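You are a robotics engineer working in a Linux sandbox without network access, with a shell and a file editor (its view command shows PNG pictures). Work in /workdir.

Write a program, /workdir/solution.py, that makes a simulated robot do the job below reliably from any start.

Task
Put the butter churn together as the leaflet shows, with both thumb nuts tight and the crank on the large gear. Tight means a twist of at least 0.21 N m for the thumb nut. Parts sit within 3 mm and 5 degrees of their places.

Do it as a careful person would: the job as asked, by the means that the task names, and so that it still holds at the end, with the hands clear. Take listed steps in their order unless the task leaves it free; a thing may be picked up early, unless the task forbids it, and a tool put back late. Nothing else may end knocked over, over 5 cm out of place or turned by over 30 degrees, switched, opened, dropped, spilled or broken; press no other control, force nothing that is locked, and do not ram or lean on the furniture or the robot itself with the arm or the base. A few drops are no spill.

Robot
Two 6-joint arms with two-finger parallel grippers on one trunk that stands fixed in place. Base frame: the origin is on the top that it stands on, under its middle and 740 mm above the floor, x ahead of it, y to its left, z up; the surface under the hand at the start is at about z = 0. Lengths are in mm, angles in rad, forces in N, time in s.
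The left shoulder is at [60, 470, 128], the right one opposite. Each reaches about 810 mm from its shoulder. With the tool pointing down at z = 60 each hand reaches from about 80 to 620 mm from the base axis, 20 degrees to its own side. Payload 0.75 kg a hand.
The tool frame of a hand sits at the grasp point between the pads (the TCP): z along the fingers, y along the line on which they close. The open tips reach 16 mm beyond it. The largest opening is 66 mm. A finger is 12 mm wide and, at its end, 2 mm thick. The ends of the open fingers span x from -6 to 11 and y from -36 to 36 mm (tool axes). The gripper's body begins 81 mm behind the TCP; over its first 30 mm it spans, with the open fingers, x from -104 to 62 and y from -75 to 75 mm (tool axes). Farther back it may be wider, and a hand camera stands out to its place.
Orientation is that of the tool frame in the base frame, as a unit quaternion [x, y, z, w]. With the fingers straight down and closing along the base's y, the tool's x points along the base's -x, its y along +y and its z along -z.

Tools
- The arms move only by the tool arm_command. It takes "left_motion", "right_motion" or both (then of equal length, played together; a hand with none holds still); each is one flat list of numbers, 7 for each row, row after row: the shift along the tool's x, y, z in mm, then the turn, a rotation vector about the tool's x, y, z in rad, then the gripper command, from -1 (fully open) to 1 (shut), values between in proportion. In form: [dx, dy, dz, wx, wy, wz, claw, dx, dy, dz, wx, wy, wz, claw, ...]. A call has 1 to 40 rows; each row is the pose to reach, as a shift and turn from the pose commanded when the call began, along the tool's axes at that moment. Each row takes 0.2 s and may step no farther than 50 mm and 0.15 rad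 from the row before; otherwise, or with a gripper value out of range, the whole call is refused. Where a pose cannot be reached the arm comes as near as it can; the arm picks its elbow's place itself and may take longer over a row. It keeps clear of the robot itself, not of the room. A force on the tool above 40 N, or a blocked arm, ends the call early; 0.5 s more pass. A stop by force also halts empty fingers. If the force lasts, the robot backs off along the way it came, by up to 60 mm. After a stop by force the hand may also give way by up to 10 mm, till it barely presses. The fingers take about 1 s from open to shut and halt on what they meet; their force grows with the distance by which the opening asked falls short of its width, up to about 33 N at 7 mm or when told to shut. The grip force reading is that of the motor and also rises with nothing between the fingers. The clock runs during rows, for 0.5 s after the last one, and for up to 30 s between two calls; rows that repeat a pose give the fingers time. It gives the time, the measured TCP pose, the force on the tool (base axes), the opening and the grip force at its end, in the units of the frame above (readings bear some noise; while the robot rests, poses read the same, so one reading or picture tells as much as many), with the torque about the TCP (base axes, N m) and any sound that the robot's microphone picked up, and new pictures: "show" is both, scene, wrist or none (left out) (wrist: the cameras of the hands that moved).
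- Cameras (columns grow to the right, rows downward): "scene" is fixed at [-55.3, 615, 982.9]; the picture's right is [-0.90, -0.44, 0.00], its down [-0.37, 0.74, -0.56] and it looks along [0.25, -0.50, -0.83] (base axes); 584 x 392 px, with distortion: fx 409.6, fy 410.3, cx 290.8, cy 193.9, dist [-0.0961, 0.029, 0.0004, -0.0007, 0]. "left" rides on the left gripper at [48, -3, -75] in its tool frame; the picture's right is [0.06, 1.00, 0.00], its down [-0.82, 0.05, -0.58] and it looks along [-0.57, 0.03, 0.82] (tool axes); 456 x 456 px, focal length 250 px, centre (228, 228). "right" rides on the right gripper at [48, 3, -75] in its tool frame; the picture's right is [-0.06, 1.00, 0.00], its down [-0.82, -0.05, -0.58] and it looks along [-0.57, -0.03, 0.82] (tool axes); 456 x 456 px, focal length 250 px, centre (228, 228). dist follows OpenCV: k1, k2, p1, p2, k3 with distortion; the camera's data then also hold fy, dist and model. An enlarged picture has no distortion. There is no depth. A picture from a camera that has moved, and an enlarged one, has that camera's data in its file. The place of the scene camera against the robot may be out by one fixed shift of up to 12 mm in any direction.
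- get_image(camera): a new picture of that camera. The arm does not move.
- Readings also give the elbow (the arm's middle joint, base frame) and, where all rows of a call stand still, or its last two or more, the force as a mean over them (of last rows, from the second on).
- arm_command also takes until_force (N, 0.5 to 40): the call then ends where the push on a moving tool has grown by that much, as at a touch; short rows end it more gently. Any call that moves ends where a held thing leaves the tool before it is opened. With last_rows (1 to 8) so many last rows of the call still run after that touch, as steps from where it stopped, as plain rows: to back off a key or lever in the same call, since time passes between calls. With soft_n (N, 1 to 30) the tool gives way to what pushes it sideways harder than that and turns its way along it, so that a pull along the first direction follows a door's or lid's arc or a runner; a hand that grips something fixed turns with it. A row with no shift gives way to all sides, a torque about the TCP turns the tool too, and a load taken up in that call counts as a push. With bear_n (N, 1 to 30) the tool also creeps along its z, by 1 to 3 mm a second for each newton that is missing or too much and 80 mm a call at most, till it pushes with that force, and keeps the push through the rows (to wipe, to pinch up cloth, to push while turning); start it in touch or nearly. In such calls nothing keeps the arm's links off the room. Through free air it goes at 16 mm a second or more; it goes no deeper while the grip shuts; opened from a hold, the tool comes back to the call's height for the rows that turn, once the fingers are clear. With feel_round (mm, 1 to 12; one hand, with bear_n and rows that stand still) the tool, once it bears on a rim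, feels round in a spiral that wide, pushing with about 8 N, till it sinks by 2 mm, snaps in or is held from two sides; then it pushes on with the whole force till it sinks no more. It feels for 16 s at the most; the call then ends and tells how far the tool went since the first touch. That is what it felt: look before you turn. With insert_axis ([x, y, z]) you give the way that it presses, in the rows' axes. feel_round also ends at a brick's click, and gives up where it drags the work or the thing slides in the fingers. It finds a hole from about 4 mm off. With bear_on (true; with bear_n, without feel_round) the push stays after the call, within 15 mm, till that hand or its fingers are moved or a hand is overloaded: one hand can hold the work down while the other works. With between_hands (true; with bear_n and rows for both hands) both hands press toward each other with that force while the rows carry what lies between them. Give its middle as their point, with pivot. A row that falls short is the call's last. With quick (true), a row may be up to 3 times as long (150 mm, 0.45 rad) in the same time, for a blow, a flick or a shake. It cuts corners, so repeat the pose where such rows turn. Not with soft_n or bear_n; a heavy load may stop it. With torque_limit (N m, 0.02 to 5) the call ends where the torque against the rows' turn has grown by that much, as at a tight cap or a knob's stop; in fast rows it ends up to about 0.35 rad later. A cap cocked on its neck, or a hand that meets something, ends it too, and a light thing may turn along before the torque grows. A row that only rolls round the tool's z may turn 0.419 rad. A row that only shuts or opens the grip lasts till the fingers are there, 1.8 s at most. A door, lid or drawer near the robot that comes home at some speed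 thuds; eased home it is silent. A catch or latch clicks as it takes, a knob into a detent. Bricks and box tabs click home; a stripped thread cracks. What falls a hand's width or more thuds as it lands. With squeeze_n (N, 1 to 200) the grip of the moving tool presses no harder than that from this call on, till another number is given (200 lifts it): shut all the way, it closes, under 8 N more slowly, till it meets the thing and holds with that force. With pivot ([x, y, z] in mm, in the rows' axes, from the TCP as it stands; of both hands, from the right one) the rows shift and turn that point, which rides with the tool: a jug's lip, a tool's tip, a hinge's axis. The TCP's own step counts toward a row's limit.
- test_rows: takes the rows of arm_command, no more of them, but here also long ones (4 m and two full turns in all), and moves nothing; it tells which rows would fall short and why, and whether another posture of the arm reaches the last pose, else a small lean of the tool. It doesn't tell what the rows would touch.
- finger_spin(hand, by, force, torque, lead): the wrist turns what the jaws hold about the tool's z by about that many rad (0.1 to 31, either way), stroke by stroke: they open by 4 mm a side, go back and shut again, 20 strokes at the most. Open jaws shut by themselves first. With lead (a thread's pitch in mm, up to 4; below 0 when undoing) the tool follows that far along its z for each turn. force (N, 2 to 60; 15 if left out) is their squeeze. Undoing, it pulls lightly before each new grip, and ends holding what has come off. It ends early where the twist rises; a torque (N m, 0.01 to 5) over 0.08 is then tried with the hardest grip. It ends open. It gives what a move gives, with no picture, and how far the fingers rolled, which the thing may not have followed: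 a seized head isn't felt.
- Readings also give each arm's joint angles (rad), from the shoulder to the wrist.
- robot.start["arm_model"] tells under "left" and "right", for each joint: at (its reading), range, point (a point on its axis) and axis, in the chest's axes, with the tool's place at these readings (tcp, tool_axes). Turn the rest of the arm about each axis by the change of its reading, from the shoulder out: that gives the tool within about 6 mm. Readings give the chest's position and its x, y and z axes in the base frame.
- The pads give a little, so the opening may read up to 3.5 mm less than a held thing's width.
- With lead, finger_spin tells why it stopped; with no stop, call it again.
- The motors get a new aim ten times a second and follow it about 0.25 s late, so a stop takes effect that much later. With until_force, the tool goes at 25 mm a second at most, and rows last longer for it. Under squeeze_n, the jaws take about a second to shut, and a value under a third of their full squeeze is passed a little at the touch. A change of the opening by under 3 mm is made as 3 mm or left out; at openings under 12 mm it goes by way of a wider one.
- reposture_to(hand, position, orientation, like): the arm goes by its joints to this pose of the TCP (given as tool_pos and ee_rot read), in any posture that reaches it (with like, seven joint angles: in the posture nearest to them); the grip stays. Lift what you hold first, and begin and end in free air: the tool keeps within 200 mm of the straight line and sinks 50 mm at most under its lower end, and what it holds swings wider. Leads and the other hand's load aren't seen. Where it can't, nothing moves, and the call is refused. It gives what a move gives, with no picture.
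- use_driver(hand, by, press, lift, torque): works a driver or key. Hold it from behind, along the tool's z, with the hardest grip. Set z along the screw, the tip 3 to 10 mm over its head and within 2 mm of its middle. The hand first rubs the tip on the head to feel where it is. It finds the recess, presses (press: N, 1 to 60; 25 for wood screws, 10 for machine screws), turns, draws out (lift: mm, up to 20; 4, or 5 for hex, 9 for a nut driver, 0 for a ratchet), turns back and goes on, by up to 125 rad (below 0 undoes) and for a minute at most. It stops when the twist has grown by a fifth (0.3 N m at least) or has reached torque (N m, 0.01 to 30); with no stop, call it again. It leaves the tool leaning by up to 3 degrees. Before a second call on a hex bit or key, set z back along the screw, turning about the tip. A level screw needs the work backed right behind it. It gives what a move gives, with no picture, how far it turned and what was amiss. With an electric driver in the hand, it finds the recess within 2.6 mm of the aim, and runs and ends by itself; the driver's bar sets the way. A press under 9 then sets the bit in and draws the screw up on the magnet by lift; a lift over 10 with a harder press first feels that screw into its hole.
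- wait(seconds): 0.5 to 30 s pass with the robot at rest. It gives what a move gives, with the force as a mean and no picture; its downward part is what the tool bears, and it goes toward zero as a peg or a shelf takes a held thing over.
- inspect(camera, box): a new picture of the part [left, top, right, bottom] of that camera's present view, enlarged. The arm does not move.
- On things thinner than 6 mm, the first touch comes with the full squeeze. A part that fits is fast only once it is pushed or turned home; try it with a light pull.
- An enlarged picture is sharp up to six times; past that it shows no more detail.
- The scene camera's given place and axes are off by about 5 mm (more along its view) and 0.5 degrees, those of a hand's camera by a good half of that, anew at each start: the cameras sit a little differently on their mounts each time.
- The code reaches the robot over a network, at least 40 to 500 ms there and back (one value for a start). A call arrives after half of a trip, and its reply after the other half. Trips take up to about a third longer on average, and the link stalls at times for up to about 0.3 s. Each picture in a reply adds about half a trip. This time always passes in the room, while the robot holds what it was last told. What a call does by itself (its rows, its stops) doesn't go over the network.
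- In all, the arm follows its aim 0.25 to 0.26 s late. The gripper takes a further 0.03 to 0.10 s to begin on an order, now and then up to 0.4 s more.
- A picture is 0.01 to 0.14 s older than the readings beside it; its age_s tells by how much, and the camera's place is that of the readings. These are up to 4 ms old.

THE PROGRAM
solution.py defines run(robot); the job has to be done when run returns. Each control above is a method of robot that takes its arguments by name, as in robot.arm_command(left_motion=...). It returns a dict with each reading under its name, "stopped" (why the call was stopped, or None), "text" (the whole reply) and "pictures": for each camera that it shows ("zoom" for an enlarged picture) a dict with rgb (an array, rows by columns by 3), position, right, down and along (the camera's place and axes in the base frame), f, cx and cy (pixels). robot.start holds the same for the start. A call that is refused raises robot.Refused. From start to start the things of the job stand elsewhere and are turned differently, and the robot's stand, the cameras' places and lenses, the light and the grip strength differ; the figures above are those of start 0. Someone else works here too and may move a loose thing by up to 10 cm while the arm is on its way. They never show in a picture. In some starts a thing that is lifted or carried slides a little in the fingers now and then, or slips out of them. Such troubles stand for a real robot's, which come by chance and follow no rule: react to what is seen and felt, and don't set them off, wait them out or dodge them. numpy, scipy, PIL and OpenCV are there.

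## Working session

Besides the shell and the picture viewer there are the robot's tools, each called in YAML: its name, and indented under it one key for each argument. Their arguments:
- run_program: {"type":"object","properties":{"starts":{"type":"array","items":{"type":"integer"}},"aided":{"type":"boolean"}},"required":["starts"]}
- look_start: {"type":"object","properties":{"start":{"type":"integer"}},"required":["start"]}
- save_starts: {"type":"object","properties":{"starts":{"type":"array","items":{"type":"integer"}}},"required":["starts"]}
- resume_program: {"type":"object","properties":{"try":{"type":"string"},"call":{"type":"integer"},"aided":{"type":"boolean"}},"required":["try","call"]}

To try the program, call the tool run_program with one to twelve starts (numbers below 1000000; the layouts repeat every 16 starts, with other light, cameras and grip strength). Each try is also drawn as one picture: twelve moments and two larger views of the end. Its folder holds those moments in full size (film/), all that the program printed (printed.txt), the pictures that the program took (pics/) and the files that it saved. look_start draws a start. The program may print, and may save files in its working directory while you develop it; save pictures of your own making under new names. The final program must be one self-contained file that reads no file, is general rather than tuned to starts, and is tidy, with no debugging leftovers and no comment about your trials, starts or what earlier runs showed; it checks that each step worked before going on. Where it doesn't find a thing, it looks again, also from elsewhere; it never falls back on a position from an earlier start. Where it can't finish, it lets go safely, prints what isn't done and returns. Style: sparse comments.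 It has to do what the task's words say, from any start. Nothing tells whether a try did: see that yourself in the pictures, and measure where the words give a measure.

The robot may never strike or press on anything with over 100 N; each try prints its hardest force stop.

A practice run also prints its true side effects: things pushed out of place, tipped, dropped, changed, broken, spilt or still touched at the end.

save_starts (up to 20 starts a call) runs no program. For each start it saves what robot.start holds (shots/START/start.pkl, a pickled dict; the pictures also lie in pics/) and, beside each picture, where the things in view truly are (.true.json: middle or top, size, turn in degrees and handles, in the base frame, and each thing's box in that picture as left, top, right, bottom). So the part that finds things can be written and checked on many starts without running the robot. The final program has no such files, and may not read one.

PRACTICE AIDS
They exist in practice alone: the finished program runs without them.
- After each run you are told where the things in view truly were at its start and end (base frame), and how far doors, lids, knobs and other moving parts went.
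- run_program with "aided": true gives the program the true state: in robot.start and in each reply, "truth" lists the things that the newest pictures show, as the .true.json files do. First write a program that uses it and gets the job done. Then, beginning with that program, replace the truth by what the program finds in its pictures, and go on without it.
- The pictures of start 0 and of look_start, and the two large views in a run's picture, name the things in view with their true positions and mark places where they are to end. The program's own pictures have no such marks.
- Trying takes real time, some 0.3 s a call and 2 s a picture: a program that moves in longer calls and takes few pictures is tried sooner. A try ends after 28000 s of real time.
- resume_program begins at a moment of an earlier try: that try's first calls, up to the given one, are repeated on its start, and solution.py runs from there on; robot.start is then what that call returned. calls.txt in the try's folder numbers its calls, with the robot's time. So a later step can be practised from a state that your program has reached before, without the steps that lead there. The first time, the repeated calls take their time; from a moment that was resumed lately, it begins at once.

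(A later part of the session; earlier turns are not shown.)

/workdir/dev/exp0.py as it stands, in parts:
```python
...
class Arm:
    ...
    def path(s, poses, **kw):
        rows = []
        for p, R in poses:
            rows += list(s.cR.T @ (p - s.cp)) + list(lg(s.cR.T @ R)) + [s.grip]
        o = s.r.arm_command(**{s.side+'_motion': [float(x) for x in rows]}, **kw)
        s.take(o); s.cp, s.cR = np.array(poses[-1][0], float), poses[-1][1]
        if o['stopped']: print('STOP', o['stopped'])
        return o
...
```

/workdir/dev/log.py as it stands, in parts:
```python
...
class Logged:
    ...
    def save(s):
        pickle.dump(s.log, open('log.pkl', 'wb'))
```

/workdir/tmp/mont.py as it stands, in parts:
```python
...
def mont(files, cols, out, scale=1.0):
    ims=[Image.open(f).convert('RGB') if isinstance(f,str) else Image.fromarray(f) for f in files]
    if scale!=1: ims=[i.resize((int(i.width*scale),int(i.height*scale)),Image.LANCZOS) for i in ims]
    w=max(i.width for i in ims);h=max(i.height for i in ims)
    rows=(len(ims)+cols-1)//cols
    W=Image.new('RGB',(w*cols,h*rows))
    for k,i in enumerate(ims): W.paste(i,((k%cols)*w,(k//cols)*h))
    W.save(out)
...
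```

View /workdir/tmp/m.png

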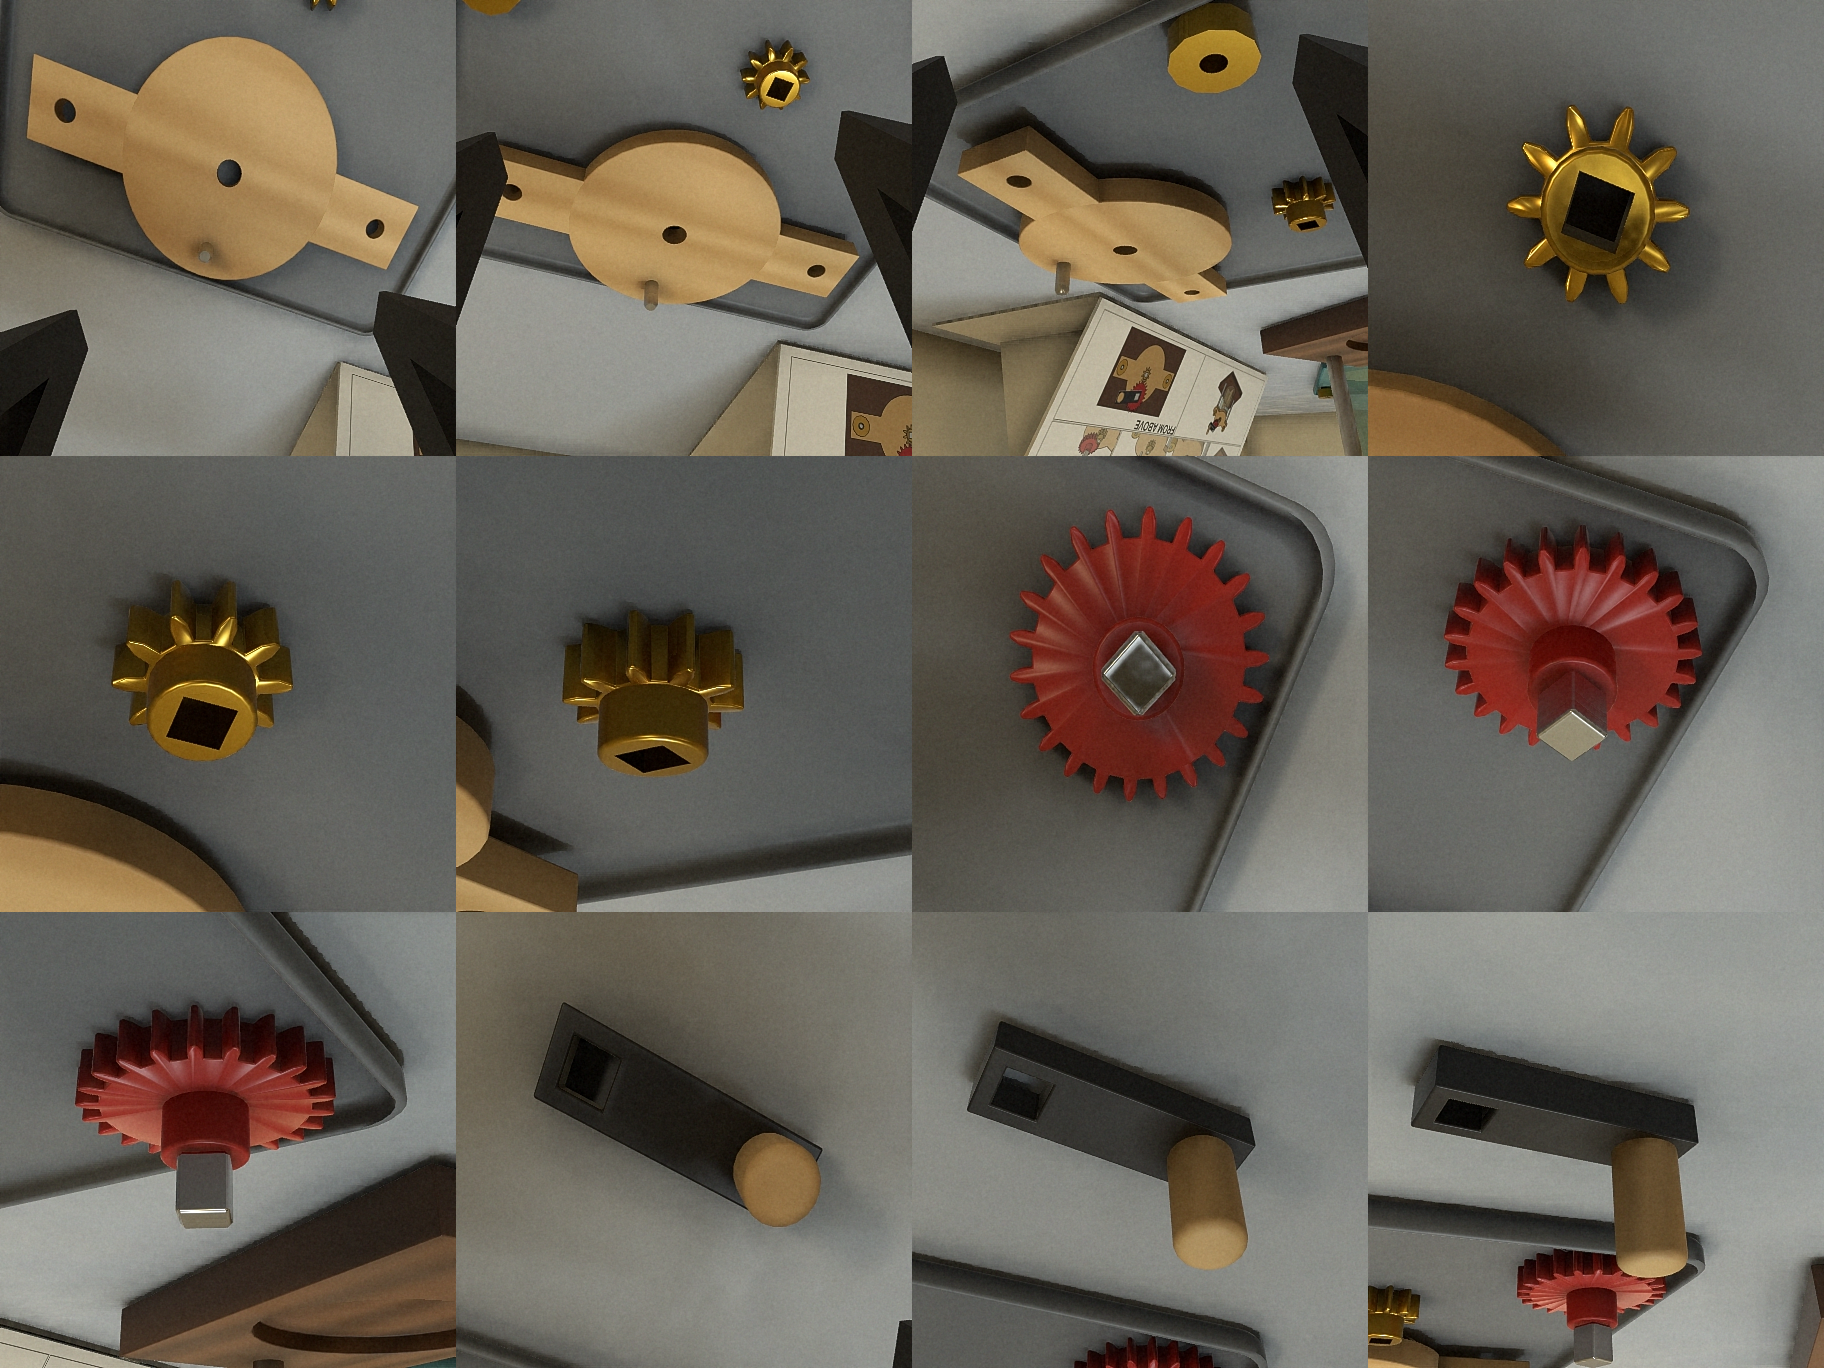

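View /workdir/tmp/m2.png

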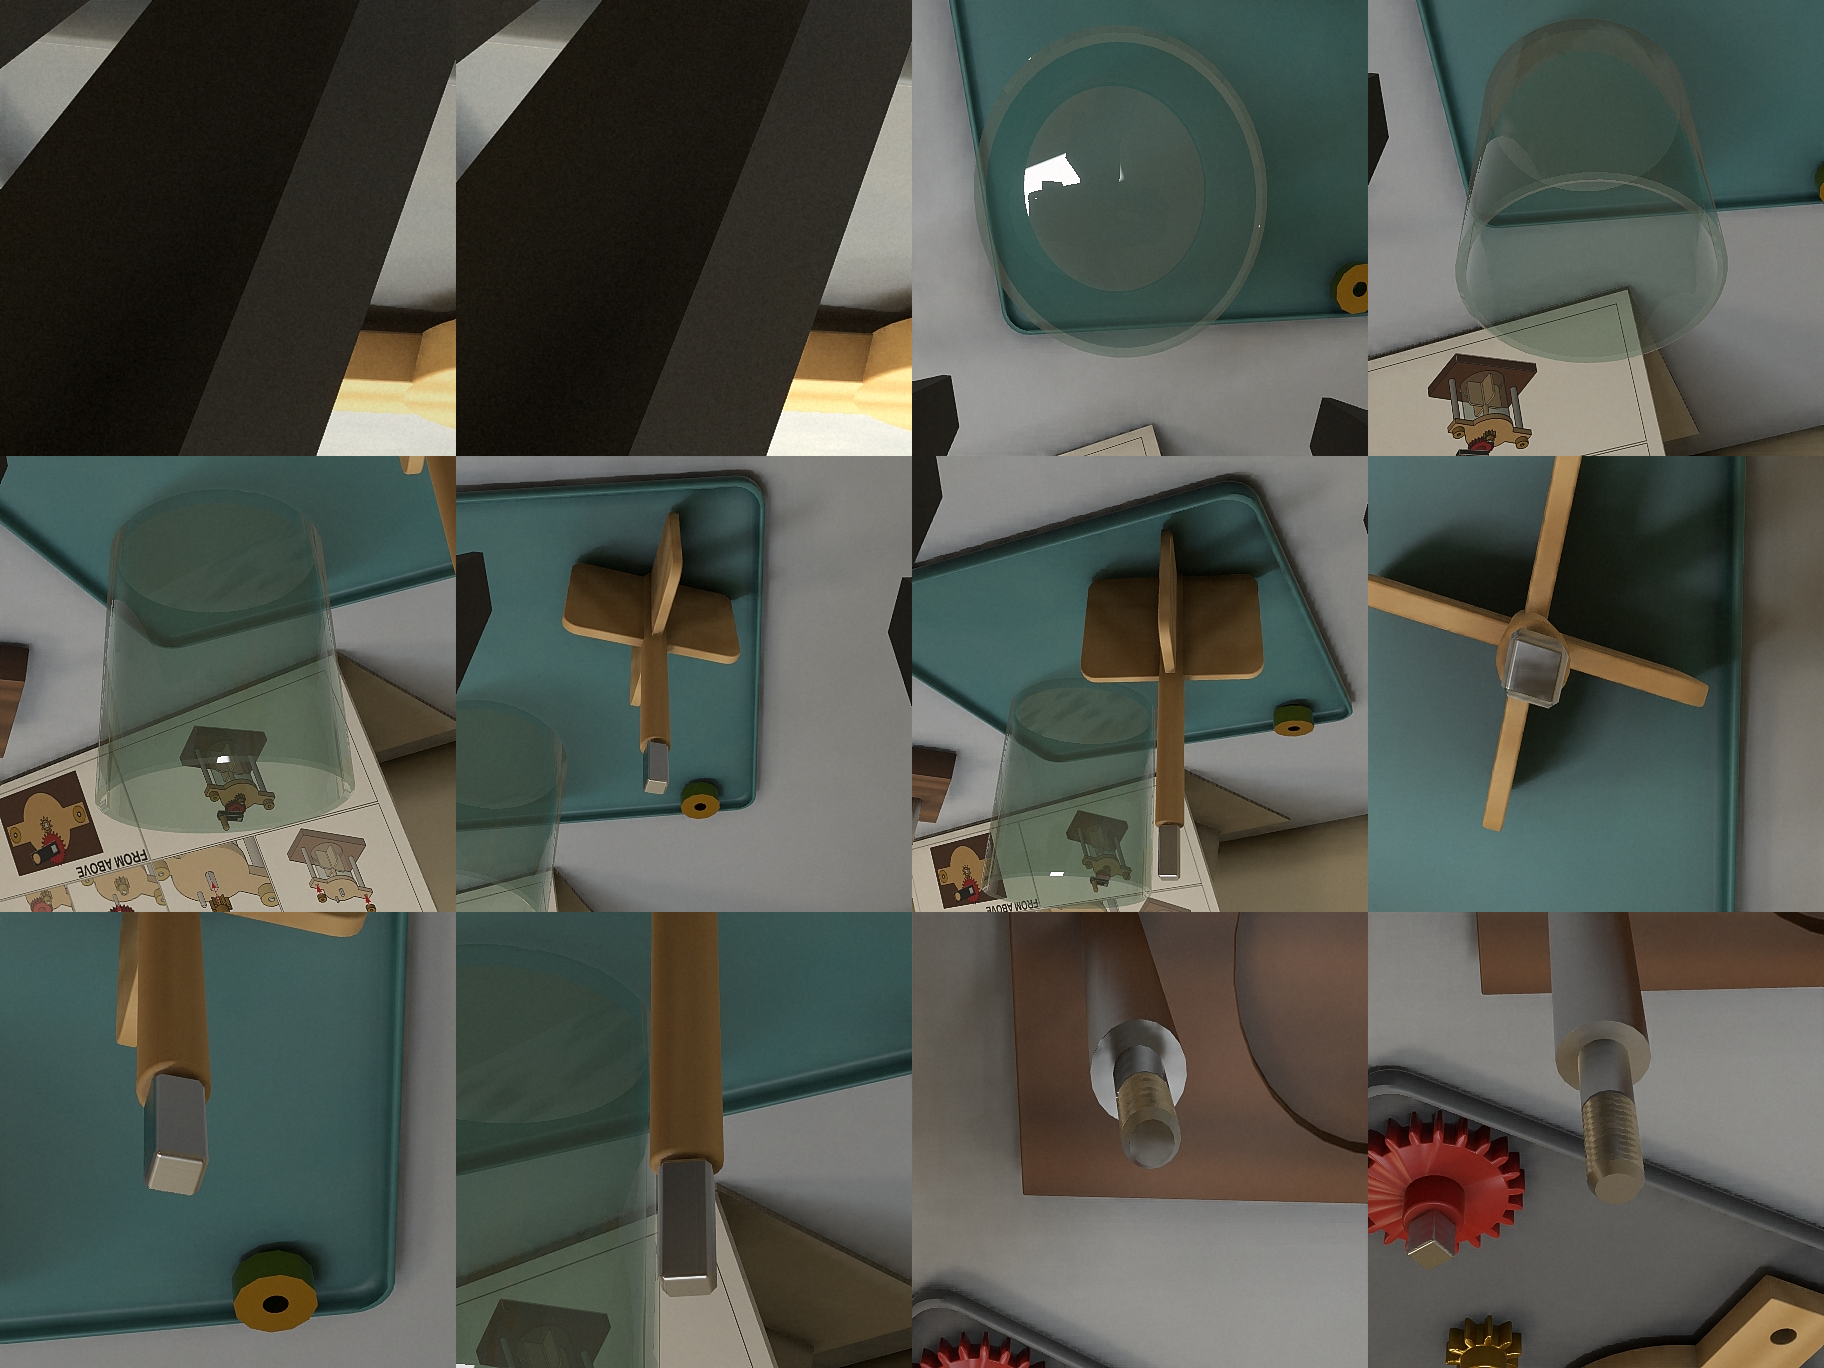

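```bash
cd /workdir; cat > dev/off.py <<'E'
"""offline bundle fit of dimensions and camera poses"""
import numpy as np, cv2, pickle
from scipy.spatial.transform import Rotation as Rot
np.set_printoptions(precision=2, suppress=True, linewidth=170)
def rv(v): return Rot.from_rotvec(v).as_matrix()
def lg(R): return Rot.from_matrix(R).as_rotvec()
def pose(p, R=np.eye(3)):
    T=np.eye(4); T[:3,:3]=R; T[:3,3]=p; return T
def flat(x,y,z,yaw): return pose([x,y,z], rv([0,0,yaw]))
def inv(T): return pose(-T[:3,:3].T@T[:3,3], T[:3,:3].T)
def app(T,P): return P@T[:3,:3].T+T[:3,3]
def tw(x): return pose(x[:3], rv(x[3:6]))
def seg(a,b,n):
    a=np.array(a,float);b=np.array(b,float); t=((np.arange(n)+.5)/n)[:,None]
    return np.hstack([a+t*(b-a), np.tile((b-a)/np.linalg.norm(b-a),(n,1))])
def ring(x,y,z,r,n,a0=0,a1=2*np.pi):
    a=a0+(a1-a0)*(np.arange(n)+.5)/n; c,s=np.cos(a),np.sin(a)
    return np.c_[x+r*c,y+r*s,z+0*a,-s,c,0*a]
def loop(pts,z,n):
    return np.vstack([seg([*pts[i-1],z],[*pts[i],z],n) for i in range(len(pts))])
def rect(x,y,hx,hy): return [(x-hx,y-hy),(x+hx,y-hy),(x+hx,y+hy),(x-hx,y+hy)]
def ngon(x,y,r,n,ph=0): return [(x+r*np.cos(ph+2*np.pi*k/n),y+r*np.sin(ph+2*np.pi*k/n)) for k in range(n)]
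def ups(pts,z0,z1,n): return np.vstack([seg([*p,z0],[*p,z1],n) for p in pts])
def sil(x,y,r,z0,z1,eye,n):
    d=np.hypot(eye[0]-x,eye[1]-y); a=np.arctan2(eye[1]-y,eye[0]-x); b=np.arccos(min(1,r/max(d,1e-6)))
    return ups([(x+r*np.cos(a+s*b),y+r*np.sin(a+s*b)) for s in (1,-1)],z0,z1,n)
def prism(pts,z0,z1):
    p=np.array(pts,float); e=np.roll(p,-1,0)-p; n=np.c_[e[:,1],-e[:,0]]; n/=np.linalg.norm(n,axis=1)[:,None]
    return np.vstack([np.c_[n,0*n[:,0],(n*p).sum(1)],[0,0,1,z1],[0,0,-1,-z0]])
def cyl(x,y,r,z0,z1): return prism(ngon(x,y,r,16),z0,z1)
def hidden(P,eye,solids,eps=0.15):
    h=np.zeros(len(P),bool)
    for S in solids:
        d0=P@S[:,:3].T-S[:,3]+eps; d1=S[:,:3]@eye-S[:,3]+eps; k=d1-d0
        t=-d0/np.where(abs(k)<1e-9,1e-9,k)
        h|=np.maximum(np.where(k<0,t,0).max(1),0)<np.minimum(np.where(k>=0,t,1).min(1),1)
    return h
D=dict(s_h=20,s_rr=53.5,s_rd=8,s_px=85,s_pr=7,s_ph=138,s_sr=4,s_hx=110,s_hy=68,s_top=164,
 l_t=14,l_ew=20,l_hx=85,l_hr=5.2,l_cr=6,l_py=40,l_pr=3.5,l_pz=35,l_r=56,l_L=102,
 t_h=125,t_z=8,
 g_t=11,g_hr=9.5,g_sq=4.5,g_top=19,g_ph=0,G_t=11,G_hr=9,G_hz=22,G_sq=5,G_top=36,G_ph=0,
 c_t=12,c_hx=-25.5,c_sq=5.8,c_kx=27,c_kr=9,c_x1=36.5,c_x0=-36.5,c_w=11,n_r=14,n_h=15,n_hr=4,n_b=3,n_ph=0,
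 d_pw=43.5,d_pt=2.5,d_ph=60,d_sr=5.5,d_sz=125,d_sq=3.75,d_top=145,j_ri=49,j_r=52,j_h=120,j_b=4)
def model(name,eye,D):
    d=type('d',(),D); E=[];S=[]
    if name=='stand':
        R=rect(0,0,d.s_hx,d.s_hy)
        E=[loop(R,d.s_h,24),loop(R,0,12),ups(R,0,d.s_h,3),ring(0,0,d.s_h,d.s_rr,40)]
        S=[prism(R,0,d.s_h)]
        for x in (-d.s_px,d.s_px):
            E+=[sil(x,0,d.s_pr,d.s_h+10,d.s_ph,eye,14),sil(x,0,d.s_sr,d.s_ph+2,d.s_top-3,eye,5),ring(x,0,d.s_ph,d.s_pr,12)]
            S+=[cyl(x,0,d.s_pr,0,d.s_ph),cyl(x,0,d.s_sr,0,d.s_top)]
    if name=='tray':
        h=d.t_h
        for a,b in (((-h+20,-h),(h-20,-h)),((h,-h+20),(h,h-20)),((h-20,h),(-h+20,h)),((-h,h-20),(-h,-h+20))):
            E.append(seg([*a,d.t_z],[*b,d.t_z],24))
    if name=='lid':
        a=np.arcsin(d.l_ew/d.l_r); x0=d.l_r*np.cos(a)
        for z,n in ((d.l_t,2),(0,1)):
          for s in (1,-1):
            E+=[ring(0,0,z,d.l_r,14*n,(s<0)*np.pi+a,(s<0)*np.pi+np.pi-a),seg([s*d.l_L,-d.l_ew,z],[s*d.l_L,d.l_ew,z],4*n)]
            E+=[seg([s*x0,t*d.l_ew,z],[s*d.l_L,t*d.l_ew,z],5*n) for t in (1,-1)]
        E+=[ring(s*d.l_hx,0,d.l_t,d.l_hr,12) for s in (1,-1)]+[ring(0,0,d.l_t,d.l_cr,12),sil(0,d.l_py,d.l_pr,d.l_t+1,d.l_pz-2,eye,6),ups(rect(0,0,d.l_L,d.l_ew),0,d.l_t,3)]
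        S=[cyl(0,0,d.l_r,0,d.l_t),prism(rect(0,0,d.l_L,d.l_ew),0,d.l_t),cyl(0,d.l_py,d.l_pr,0,d.l_pz)]
    if name=='small':
        E=[loop(rect(0,0,d.g_sq,d.g_sq),d.g_top,6),ring(0,0,d.g_top-.3,d.g_hr,24),sil(0,0,d.g_hr,d.g_t+1,d.g_top-1,eye,4),ring(0,0,d.g_t,d.g_hr,20)]
        S=[cyl(0,0,d.g_hr,0,d.g_top-.3)]
    if name=='large':
        R=rect(0,0,d.G_sq,d.G_sq)
        E=[loop(R,d.G_top,5),ups(R,d.G_hz,d.G_top-1,5),loop(R,d.G_hz,4),ring(0,0,d.G_hz,d.G_hr,20),ring(0,0,d.G_t,d.G_hr,20),sil(0,0,d.G_hr,d.G_t,d.G_hz,eye,4)]
        S=[prism(R,0,d.G_top),cyl(0,0,d.G_hr,0,d.G_hz),cyl(0,0,24,0,d.G_t)]
    if name=='crank':
        R=rect((d.c_x0+d.c_x1)/2,0,(d.c_x1-d.c_x0)/2,d.c_w)
        E=[loop(R,d.c_t,10),loop(R,0,6),ups(R,0,d.c_t,3),loop(rect(d.c_hx,0,d.c_sq,d.c_sq),d.c_t,5),sil(d.c_kx,0,d.c_kr,d.c_t+2,40,eye,8),ring(d.c_kx,0,42.5,d.c_kr-.6,16)]
        S=[prism(R,0,d.c_t),cyl(d.c_kx,0,d.c_kr,0,42.5)]
    if name=='nut':
        R=ngon(0,0,d.n_r,12,np.radians(d.n_ph))
        E=[loop(R,d.n_h,3),loop(R,d.n_b,2),ring(0,0,d.n_h,d.n_hr,12),sil(0,0,d.n_r-.2,d.n_b,d.n_h,eye,4)]
        S=[prism(R,d.n_b,d.n_h)]
    if name=='dasher':
        R=rect(0,0,d.d_sq,d.d_sq)
        E=[loop(R,d.d_top,4),ups(R,d.d_sz,d.d_top-1,6),sil(0,0,d.d_sr,d.d_ph+5,d.d_sz-2,eye,14),ring(0,0,d.d_sz,d.d_sr,12)]
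        for s in (1,-1):
            for t in (1,-1):
                E+=[seg([s*8,t*d.d_pt,d.d_ph],[s*(d.d_pw-6),t*d.d_pt,d.d_ph],6),seg([t*d.d_pt,s*8,d.d_ph],[t*d.d_pt,s*(d.d_pw-6),d.d_ph],6)]
        E+=[ups(rect(0,0,d.d_pw,d.d_pt),8,d.d_ph-6,6),ups(rect(0,0,d.d_pt,d.d_pw),8,d.d_ph-6,6)]
        S=[prism(R,0,d.d_top),cyl(0,0,d.d_sr,0,d.d_sz),prism(rect(0,0,d.d_pw,d.d_pt),0,d.d_ph),prism(rect(0,0,d.d_pt,d.d_pw),0,d.d_ph)]
    if name=='jar':
        E=[ring(0,0,d.j_h,d.j_r,48),ring(0,0,d.j_h,d.j_ri,48),ring(0,0,d.j_b,d.j_ri,40),sil(0,0,d.j_r,5,d.j_h,eye,14)]
    return np.vstack(E),S
NAMES={'churn stand':'stand','churn jar':'jar','churn dasher':'dasher','churn lid':'lid','small gear':'small','large gear':'large','churn crank':'crank','thumb nut':'nut','grey prep tray':'tray','teal prep tray':'tray'}
class View:
    def __init__(s,pic,o=None,side=None):
        s.rgb=pic['rgb']; s.f,s.cx,s.cy=pic['f'],pic['cx'],pic['cy']
        R=np.c_[pic['right'],pic['down'],pic['along']]; u,_,v=np.linalg.svd(R); s.T0=pose(pic['position'],u@v); s.T=s.T0.copy()
        s.img=cv2.GaussianBlur(s.rgb.astype(np.float32),(0,0),0.7); s.o=o; s.side=side
        s.mask=None
    def px(s,Pc): return np.c_[s.cx+s.f*Pc[:,0]/Pc[:,2],s.cy+s.f*Pc[:,1]/Pc[:,2]]
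    def proj(s,T,E):
        P=app(T,E[:,:3]); uv=s.px(P); t=s.px(P+0.1*E[:,3:6]@T[:3,:3].T)-uv; t/=np.linalg.norm(t,axis=1)[:,None]+1e-12
        return uv,np.c_[-t[:,1],t[:,0]],P[:,2]
    def grad(s,uv,n,R,step=.5):
        k=np.arange(-R-step,R+step*1.1,step); t=np.c_[n[:,1],-n[:,0]]; prof=0
        for a in (-1,0,1):
            g=((uv+a*t-OFF)[:,None,:]+k[None,:,None]*n[:,None,:]).astype(np.float32)
            prof=prof+cv2.remap(s.img,g[...,0],g[...,1],cv2.INTER_CUBIC,borderMode=cv2.BORDER_REPLICATE)/3
        return k[1:-1],np.linalg.norm(prof[:,2:]-prof[:,:-2],axis=2)/(2*step)
    def find(s,uv,n,R):
        k,g=s.grad(uv,n,R)
        pk=(g[:,1:-1]>g[:,:-2])&(g[:,1:-1]>=g[:,2:])&(g[:,1:-1]>3)
        sc=pk*np.sqrt(g[:,1:-1])*np.exp(-.5*(k[1:-1]/(.6*R))**2); j=sc.argmax(1)+1; i=np.arange(len(j))
        a,b,c=g[i,j-1],g[i,j],g[i,j+1]
        return k[j]+.25*(a-c)/np.minimum(a-2*b+c,-1e-6),np.where(sc.max(1)>0,b,0)
OFF=0.5
def visible(v,things,i):
    name,T=things[i]; eye=v.T[:3,3]
    E,S=model(name,app(inv(T),eye),D); uv,n,z=v.proj(inv(v.T)@T,E); h,w=v.rgb.shape[:2]
    ok=(z>20)&(uv[:,0]>4)&(uv[:,0]<w-4)&(uv[:,1]>4)&(uv[:,1]<h-4)
    if v.mask is not None:
        q=np.clip(np.nan_to_num(uv),0,[w-1,h-1]).astype(int); ok&=~v.mask[q[:,1],q[:,0]]
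    if ok.any():
      for j,(nm,Tj) in enumerate(things):
        if nm=='tray': continue
        ej=app(inv(Tj),eye); Sj=model(nm,ej,D)[1] if nm!='jar' else ([cyl(0,0,53,0,120)] if j!=i else [])
        ok[ok]&=~hidden(app(inv(Tj)@T,E[ok,:3]),ej,Sj)
    return E,ok,uv,n
def draw(v,things,scale=1):
    im=cv2.resize(v.rgb,None,fx=scale,fy=scale,interpolation=cv2.INTER_CUBIC)
    for i in range(len(things)):
        E,ok,uv,n=visible(v,things,i)
        for p in uv[ok]: cv2.circle(im,(int(p[0]*scale*16-8),int(p[1]*scale*16-8)),14,(0,255,0),-1,cv2.LINE_AA,4)
    return im
def truth_things(tr):
    return [(NAMES[t['name']],flat(t['centre'][0],t['centre'][1],t['foot_top_z'][0],np.radians(t['yaw']))) for t in tr if t['name'] in NAMES]
E
cat > tmp/a1.py <<'E'
import sys,json; sys.path[:0]=['/workdir/dev','/workdir/tmp']
from off import *; from mont import mont
things=truth_things(json.load(open('shots/1/pics/000_scene.true.json'))['things'])
from PIL import Image
ims=[]
for k in (5,6,7):
    p=json.load(open(f'runs/002_start1/pics/00{k}_zoom.json')); p['rgb']=np.array(Image.open(f'runs/002_start1/pics/00{k}_zoom.png').convert('RGB'))
    ims.append(draw(View(p),things))
things=truth_things(json.load(open('shots/2/pics/000_scene.true.json'))['things'])
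L=pickle.load(open('runs/003_start2/log.pkl','rb'))
for side in ('left','right'):
  vs=[View(o['pictures'][side]) for n,k,o,t in L[1:] if side in o.get('pictures',{})]
  ims+=[draw(vs[i],things) for i in (2,8,9)]
mont(ims,3,'tmp/m.png')
E
python3 tmp/a1.py
```

```text
(no output)
```

View /workdir/tmp/m.png

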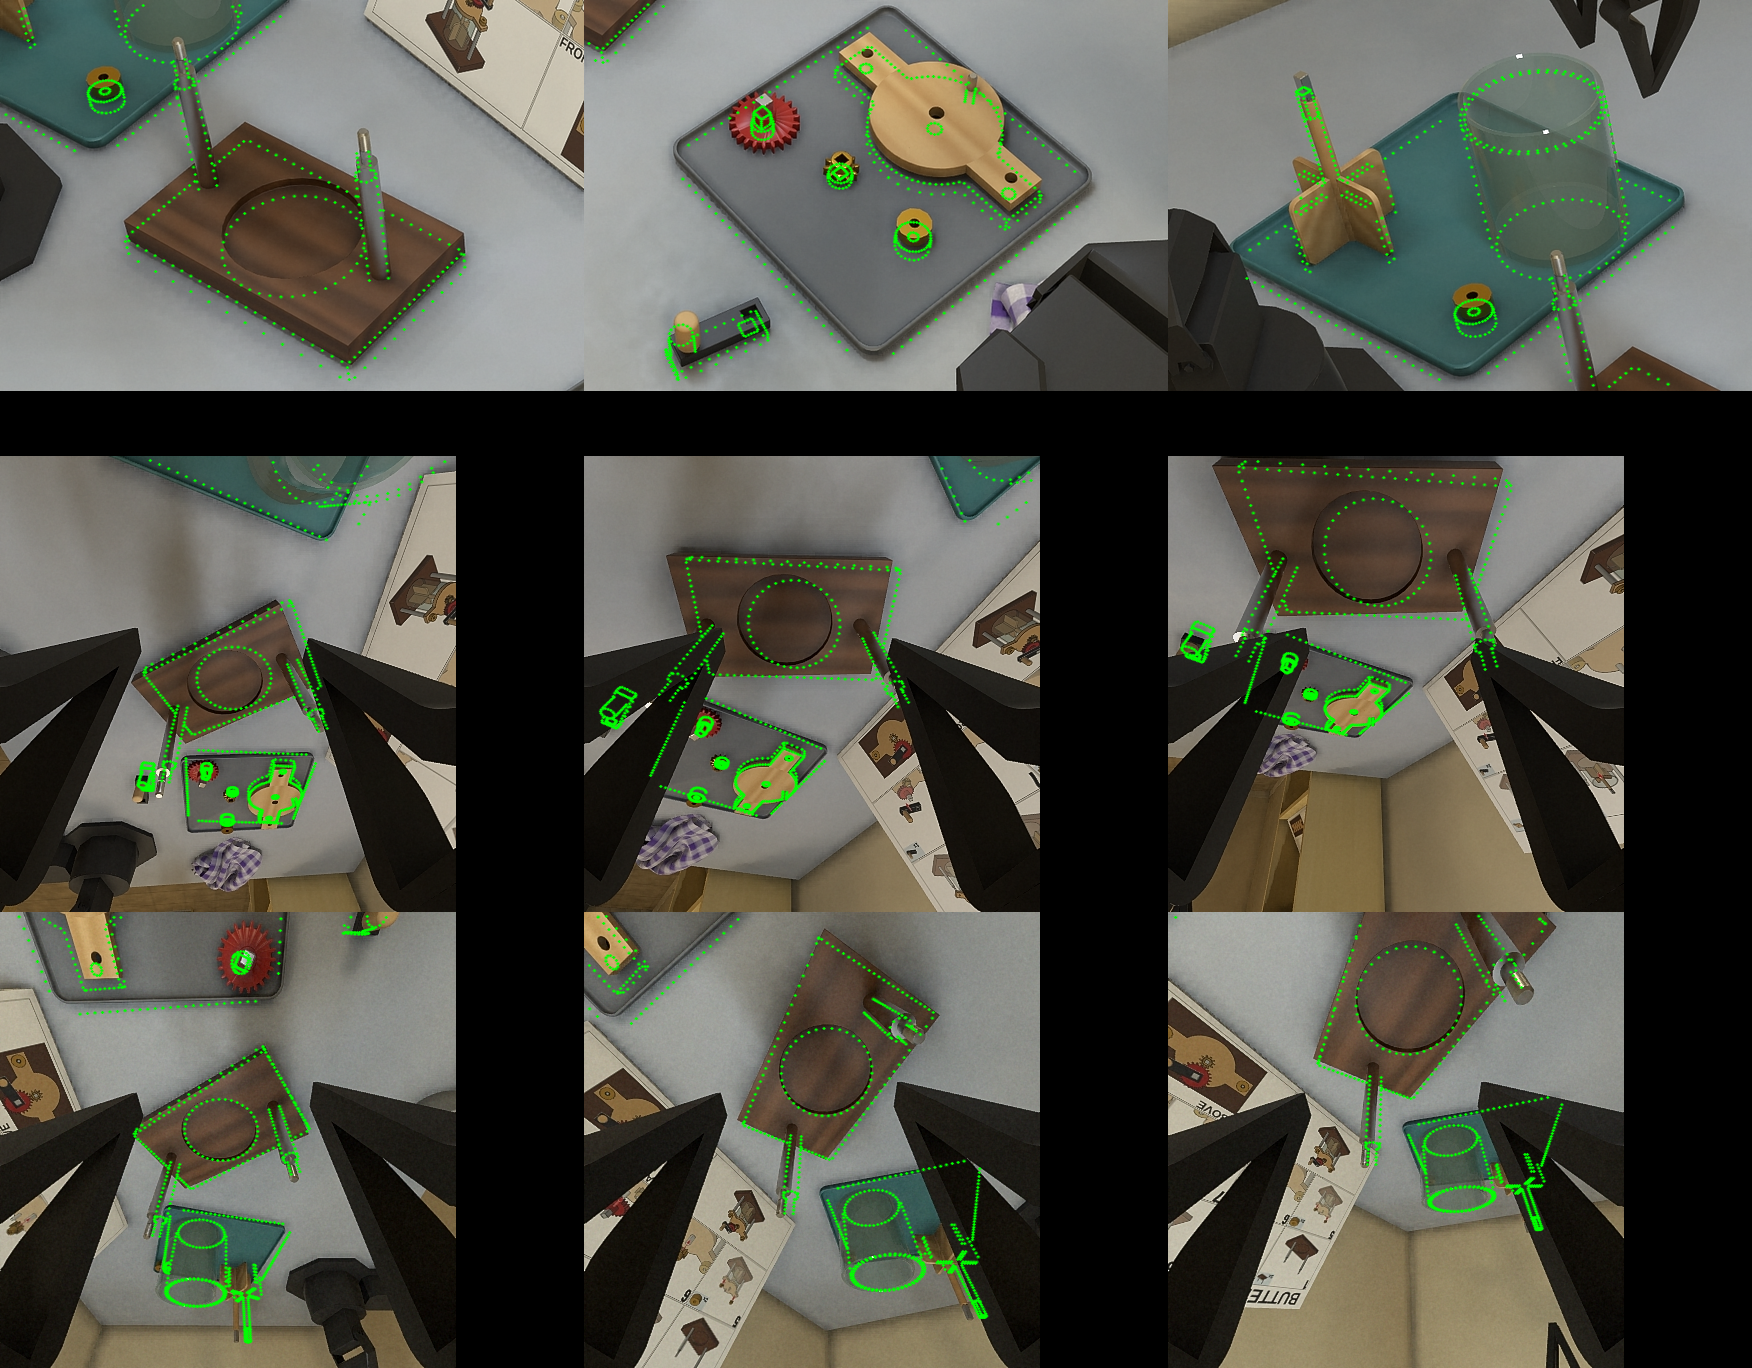

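```bash
cd /workdir; cat >> dev/off.py <<'E'
def coarse(v,things,rng=18,rolls=(-4,-2,0,2,4)):
    g=cv2.GaussianBlur(v.rgb.astype(np.float32),(0,0),1.3); gx=cv2.Sobel(g,-1,1,0)/8; gy=cv2.Sobel(g,-1,0,1)/8
    P=[];
    for i,(nm,T) in enumerate(things):
        E,ok,uv,n=visible(v,things,i); E=E[ok]
        if nm in('stand','tray','lid') or v.f>400: P.append(np.c_[app(T,E[:,:3]),E[:,3:]@T[:3,:3].T])
    P=np.vstack(P); best=(-1,None); h,w=g.shape[:2]
    if len(P)<20: return
    dist=np.median(np.linalg.norm(P[:,:3]-v.T[:3,3],axis=1))
    for it,(rg,st) in enumerate(((rng,2),(4,1))):
      T0=v.T.copy()
      for r in (rolls if it==0 else (-1,0,1)):
       for dz in (-.02,0,.02):
        T=T0@tw([0,0,dz*dist,0,0,np.radians(r)]); uv,n,z=v.proj(inv(T),P)
        a=np.arange(-rg,rg+1,st); dx,dy=[x.ravel() for x in np.meshgrid(a,a)]
        x=np.clip(uv[None,:,0]+dx[:,None],0,w-1).astype(int); y=np.clip(uv[None,:,1]+dy[:,None],0,h-1).astype(int)
        al=np.linalg.norm(gx[y,x]*n[:,0,None]+gy[y,x]*n[:,1,None],axis=2); ac=np.linalg.norm(gx[y,x]*n[:,1,None]-gy[y,x]*n[:,0,None],axis=2)
        sc=np.clip(al-ac,0,10).sum(1); k=sc.argmax()
        if sc[k]>best[0]: best=(sc[k],T@tw([0,0,0,dy[k]/v.f*.85,-dx[k]/v.f*.85,0]))
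      v.T=best[1]; best=(-1,None)
def bundle(groups,dims=(),Rs=(6,4,3,2,2),free=True,camsig=(15,.08),verbose=True,thsig=(1,.01),use=None):
    """groups: list of (views sharing a camera, things list)"""
    sets=[];
    for vs,th in groups:
        if not any(th is s for s in sets): sets.append(th)
    base={}; n=6*len(groups)
    for s in sets: base[id(s)]=n; n+=3*len(s)
    nd=n; n+=len(dims); D0=dict(D); acc=np.zeros(n)
    for R in Rs:
        H=np.zeros((n,n)); b=np.zeros(n); res=[]
        for gi,(vs,th) in enumerate(groups):
            for v in vs:
                for i,(nm,T) in enumerate(th):
                    if use and nm not in use: continue
                    E,ok,uv,nr=visible(v,th,i)
                    if ok.sum()<8: continue
                    E,uv,nr=E[ok],uv[ok],nr[ok]; Rr=R*(1 if v.f<400 else 1.5)
                    if nm not in('stand','tray','lid','jar') and np.ptp(uv,axis=0).max()<45: continue
                    r,g=v.find(uv,nr,Rr); w=np.minimum(g/10,1)/(1+(r/(.25*Rr))**2)**2
                    res+=list(r[g>0]); cols=[];J=[]
                    def d(Tc,To,EE): return ((v.px(app(inv(Tc)@To,EE[:,:3]))-uv)*nr).sum(1)
                    for k in range(6):
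                        e=np.zeros(6); e[k]=1e-4; J.append(d(v.T@tw(e),T,E)/1e-4); cols.append(6*gi+k)
                    for k,kk in enumerate((0,1,5)):
                        e=np.zeros(6); e[kk]=1e-4; J.append(d(v.T,T@tw(e),E)/1e-4); cols.append(base[id(th)]+3*i+k)
                    eye=app(inv(T),v.T[:3,3]); pre=dict(stand='s',tray='t',lid='l',small='g',large='G',crank='c',nut='n',dasher='d',jar='j')[nm]
                    for k,dn in enumerate(dims):
                        if dn[0]==pre: J.append(d(v.T,T,model(nm,eye,{**D,dn:D[dn]+1e-3})[0][ok])/1e-3); cols.append(nd+k)
                    J=np.array(J).T; H[np.ix_(cols,cols)]+=J.T@(w[:,None]*J); b[cols]+=J.T@(w*r)
        pr=np.r_[np.tile([camsig[0]]*3+[camsig[1]]*3,len(groups)),np.tile([thsig[0]]*2+[thsig[1]] if free else [1e-4]*3,(nd-6*len(groups))//3),[2.]*len(dims)]**-2.
        x=np.linalg.solve(H+np.diag(pr),b-pr*acc); acc+=x
        for gi,(vs,th) in enumerate(groups):
            for v in vs: v.T=v.T@tw(x[6*gi:6*gi+6])
        for s in sets:
            for i in range(len(s)):
                y=x[base[id(s)]+3*i:][:3]; s[i]=(s[i][0],s[i][1]@tw([y[0],y[1],0,0,0,y[2]]))
        for k,dn in enumerate(dims): D[dn]+=x[nd+k]
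        if verbose: print(R,'med',round(float(np.median(np.abs(res))),3),len(res),end='; ')
    sd=np.sqrt(np.diag(np.linalg.inv(H+np.diag(pr))))
    if verbose: print(); print(' '.join(f'{k}={D[k]:.2f}({sd[nd+i]:.2f})' for i,k in enumerate(dims)))
def finger_mask(views):
    m=np.mean([v.rgb.max(2)<62 for v in views],0)>.9
    return cv2.dilate(m.astype(np.uint8),np.ones((7,7),np.uint8))>0
E
cat > tmp/a2.py <<'E'
import sys,json; sys.path[:0]=['/workdir/dev','/workdir/tmp']
from off import *; from mont import mont
from PIL import Image
th1=truth_things(json.load(open('shots/1/pics/000_scene.true.json'))['things'])
sv=[]
for k in (5,6,7):
    p=json.load(open(f'runs/002_start1/pics/00{k}_zoom.json')); p['rgb']=np.array(Image.open(f'runs/002_start1/pics/00{k}_zoom.png').convert('RGB'))
    sv.append(View(p))
coarse(sv[0],th1,24,(-.5,0,.5))
for v in sv: v.T=sv[0].T.copy()
bundle([(sv,th1)],[],Rs=(6,4,3))
bundle([(sv,th1)],'s_h s_rr s_px s_pr s_ph t_h t_z l_t l_ew l_hx l_hr l_cr l_py'.split(),Rs=(4,3,2,2,2))
th=truth_things(json.load(open('shots/2/pics/000_scene.true.json'))['things'])
L=pickle.load(open('runs/003_start2/log.pkl','rb'))
G=[(sv,th1)]; ims=[draw(v,th1) for v in sv]
for side in ('left','right'):
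  vs=[View(o['pictures'][side],o,side) for n,k,o,t in L[1:] if side in o.get('pictures',{})]
  m=finger_mask(vs); np.save(f'tmp/mask_{side}.npy',m)
  for v in vs:
      v.mask=m; coarse(v,th); bundle([([v],th)],[],Rs=(8,6,4,3),free=False,verbose=False); G.append(([v],th))
bundle(G,'s_h s_rr s_px s_pr s_ph s_sr t_h t_z l_t l_ew l_hx l_hr l_cr l_py j_ri j_b'.split(),Rs=(4,3,3,2,2,2))
for vs,_ in G[1:]:
    v=vs[0]; Tt=pose(v.o[v.side+'_tool_pos'],Rot.from_quat(v.o[v.side+'_ee_rot']).as_matrix()); Tn=v.T@inv(v.T0)@Tt
    print(v.side[0],np.array(v.o[v.side+'_joint angles']),'tcp',Tn[:3,3]-Tt[:3,3],'rot',np.degrees(lg(Tn[:3,:3]@Tt[:3,:3].T)),'tool',np.degrees(lg(Tt[:3,:3].T@Tn[:3,:3])))
pickle.dump(([(vs[0].side,{k:x for k,x in vs[0].o.items() if k!='pictures'},vs[0].T0,vs[0].T) for vs,_ in G[1:]],th,D,L[0][2]['arm_model']),open('tmp/cal2.pkl','wb'))
ims+=[draw(G[i][0][0],th) for i in (3,9,10,20,26,27)]
mont(ims,3,'tmp/m.png',.8)
E
time python3 tmp/a2.py
```

```text
6 med 1.176 1169; 4 med 0.604 1168; 3 med 0.484 1164; 

4 med 0.451 1171; 3 med 0.313 1167; 2 med 0.276 1155; 2 med 0.231 1156; 2 med 0.222 1156; 
s_h=21.55(0.27) s_rr=53.31(0.16) s_px=85.23(0.18) s_pr=7.37(0.10) s_ph=138.16(0.60) t_h=124.90(0.14) t_z=8.51(0.73) l_t=13.27(0.73) l_ew=18.02(0.15) l_hx=85.29(0.27) l_hr=4.96(0.19) l_cr=6.32(0.29) l_py=40.13(0.58)
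4 med 0.367 17807; 3 med 0.244 17702; 3 med 0.208 17687; 2 med 0.184 17321; 2 med 0.177 17337; 2 med 0.171 17320; 
s_h=22.18(0.11) s_rr=53.44(0.04) s_px=85.22(0.05) s_pr=7.36(0.03) s_ph=138.22(0.20) s_sr=3.95(0.04) t_h=124.91(0.08) t_z=8.85(0.14) l_t=16.12(0.14) l_ew=18.04(0.06) l_hx=85.19(0.12) l_hr=4.77(0.08) l_cr=6.16(0.11) l_py=40.52(0.20) j_ri=49.08(0.08) j_b=4.54(0.18)
l [ 0.94  0.14  0.    1.33 -0.02  1.68 -0.02] tcp [ 3.01 -4.66 -3.11] rot [ 1.88 -3.32 -1.77] tool [-3.82 -0.41  1.71]
l [ 0.94  0.15  0.    1.33 -0.02  1.68  0.58] tcp [ 2.02 -4.22 -3.2 ] rot [ 1.75 -3.18 -1.86] tool [-2.75 -2.42  1.8 ]
l [ 0.94  0.15  0.    1.32 -0.02  1.68 -0.63] tcp [ 3.52 -5.46 -3.59] rot [ 1.94 -3.51 -1.79] tool [-3.55  1.91  1.74]
l [ 0.93 -0.02  0.    1.57 -0.01  1.36 -0.04] tcp [ 2.75 -4.57 -2.67] rot [ 2.01 -3.6  -2.09] tool [-3.51 -0.44  2.98]
l [ 0.94  0.34  0.    1.07 -0.02  2.   -0.03] tcp [ 1.96 -4.45 -6.15] rot [ 1.49 -3.02 -1.51] tool [-3.61 -0.53  0.55]
l [ 0.93 -0.11  0.    1.48 -0.02  1.8  -0.12] tcp [ 3.95 -4.02 -4.09] rot [ 1.69 -3.34 -1.46] tool [-3.77 -0.23  1.37]
l [ 1.13 -0.28  0.    1.92 -0.06  1.36  0.26] tcp [ 3.84 -5.1  -1.81] rot [ 1.28 -3.65 -2.44] tool [-3.22 -1.39  2.93]
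l [ 0.68  0.26  0.    1.26 -0.01  1.63 -1.07] tcp [ 4.19 -3.71 -4.6 ] rot [ 2.53 -2.96 -1.99] tool [-2.51  3.02  1.93]
l [ 1.05  0.44  0.    0.97 -0.02  1.75 -0.01] tcp [ 1.59 -5.59 -5.45] rot [ 1.38 -3.45 -1.59] tool [-3.71 -0.52  1.51]
l [ 1.04  0.19  0.    1.4  -0.02  1.24 -0.  ] tcp [ 1.06 -6.41 -4.05] rot [ 1.6  -3.75 -2.17] tool [-3.18 -0.53  3.31]
l [ 1.05  0.44  0.    0.98 -0.02  1.74  1.56] tcp [ 3.05 -5.66 -3.29] rot [ 0.96 -2.24 -1.64] tool [ 0.29 -2.44  1.61]
l [ 1.05  0.44  0.    0.96 -0.02  1.75  2.79] tcp [-0.8  -7.82 -4.88] rot [ 0.69 -3.55 -1.54] tool [ 3.65 -0.05  1.48]
l [ 1.05  0.44  0.    0.97 -0.01  1.75  1.05] tcp [ 0.31 -4.29 -5.81] rot [ 0.82 -3.3  -1.99] tool [-0.79 -3.34  1.92]
l [ 1.05  0.44  0.    0.97 -0.02  1.75 -1.57] tcp [ 2.88 -6.49 -7.43] rot [ 0.6  -3.57 -1.57] tool [-1.31  3.41  1.48]
l [ 0.99  0.1   0.    1.29  0.01  1.44 -0.06] tcp [ 2.04 -5.83 -3.63] rot [ 1.69 -3.65 -1.48] tool [-3.35 -0.35  2.64]
l [ 0.66 -0.33  0.    2.05  0.21  1.15 -0.71] tcp [ 4.5  -2.38 -4.57] rot [ 2.67 -3.28 -2.47] tool [-2.85  1.71  3.6 ]
l [ 0.93  0.14  0.    1.34 -0.02  1.67 -0.03] tcp [ 2.92 -4.22 -3.28] rot [ 1.86 -3.35 -1.86] tool [-3.83 -0.41  1.83]
r [ 0.93  0.14  0.    1.32  0.    1.69 -0.03] tcp [ 0.93  3.13 -4.89] rot [ 0.13 -0.77  2.46] tool [ 0.56 -0.55 -2.46]
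r [0.93 0.14 0.   1.32 0.   1.68 0.57] tcp [ 2.29  2.99 -4.64] rot [ 0.09 -0.65  2.62] tool [ 0.14 -0.64 -2.62]
r [ 0.93  0.14  0.    1.31 -0.    1.69 -0.64] tcp [ 0.05  2.61 -5.03] rot [ 0.23 -0.8   2.47] tool [ 0.81 -0.23 -2.47]
r [ 0.92 -0.02  0.    1.56  0.01  1.35 -0.04] tcp [ 1.57  3.45 -4.15] rot [-0.26 -1.24  2.55] tool [ 0.49 -0.5  -2.76]
r [ 0.93  0.34  0.    1.06 -0.01  2.   -0.03] tcp [ 0.46  3.32 -5.57] rot [ 0.37 -0.26  2.36] tool [ 0.61 -0.45 -2.28]
r [ 0.92 -0.12  0.    1.47  0.    1.8  -0.12] tcp [ 0.93  2.51 -5.1 ] rot [ 0.14 -0.75  2.42] tool [ 0.6  -0.5  -2.41]
r [ 1.12 -0.28  0.    1.91 -0.04  1.36  0.26] tcp [ 1.07  3.8  -4.13] rot [-0.03 -0.99  2.52] tool [ 0.35 -0.63 -2.61]
r [ 0.67  0.26  0.    1.26  0.01  1.62 -1.07] tcp [-0.13  2.64 -4.84] rot [-0.12 -0.79  2.51] tool [ 0.74  0.27 -2.51]
r [ 1.04  0.43  0.    0.96  0.    1.75 -0.01] tcp [ 0.52  4.12 -4.99] rot [ 0.28 -0.87  2.43] tool [ 0.61 -0.68 -2.43]
r [ 1.04  0.18  0.    1.4   0.    1.24 -0.01] tcp [ 1.11  4.99 -4.03] rot [-0.18 -1.46  2.32] tool [ 0.53 -0.58 -2.63]
r [ 1.04  0.43  0.    0.96 -0.    1.75  1.56] tcp [ 2.68  2.3  -4.72] rot [ 0.25 -0.74  2.43] tool [-0.59 -0.52 -2.43]
r [ 1.04  0.43  0.    0.95 -0.    1.76  2.79] tcp [ 3.24  1.5  -4.59] rot [ 0.15 -0.23  2.37] tool [-0.21  0.19 -2.37]
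r [1.04 0.43 0.   0.95 0.   1.76 1.04] tcp [ 1.96  3.56 -4.69] rot [ 0.15 -0.75  2.38] tool [-0.15 -0.76 -2.38]
r [ 1.04  0.43  0.    0.95 -0.    1.76 -1.57] tcp [-0.75  2.15 -4.7 ] rot [ 0.34 -0.74  2.29] tool [ 0.67  0.46 -2.29]
r [ 0.98  0.09  0.    1.28  0.02  1.45 -0.06] tcp [ 1.45  4.81 -3.22] rot [-0.27 -1.44  2.23] tool [ 0.58 -0.49 -2.56]
r [ 0.65 -0.33  0.    2.05  0.23  1.16 -0.72] tcp [ 0.49  3.33 -4.96] rot [-0.34 -1.58  2.31] tool [ 0.74 -0.06 -2.72]
r [ 0.93  0.13  0.    1.33  0.    1.68 -0.03] tcp [ 0.94  3.09 -5.  ] rot [ 0.14 -0.83  2.49] tool [ 0.59 -0.58 -2.49]
real	0m37.729s
user	0m37.292s
sys	0m0.492s
```

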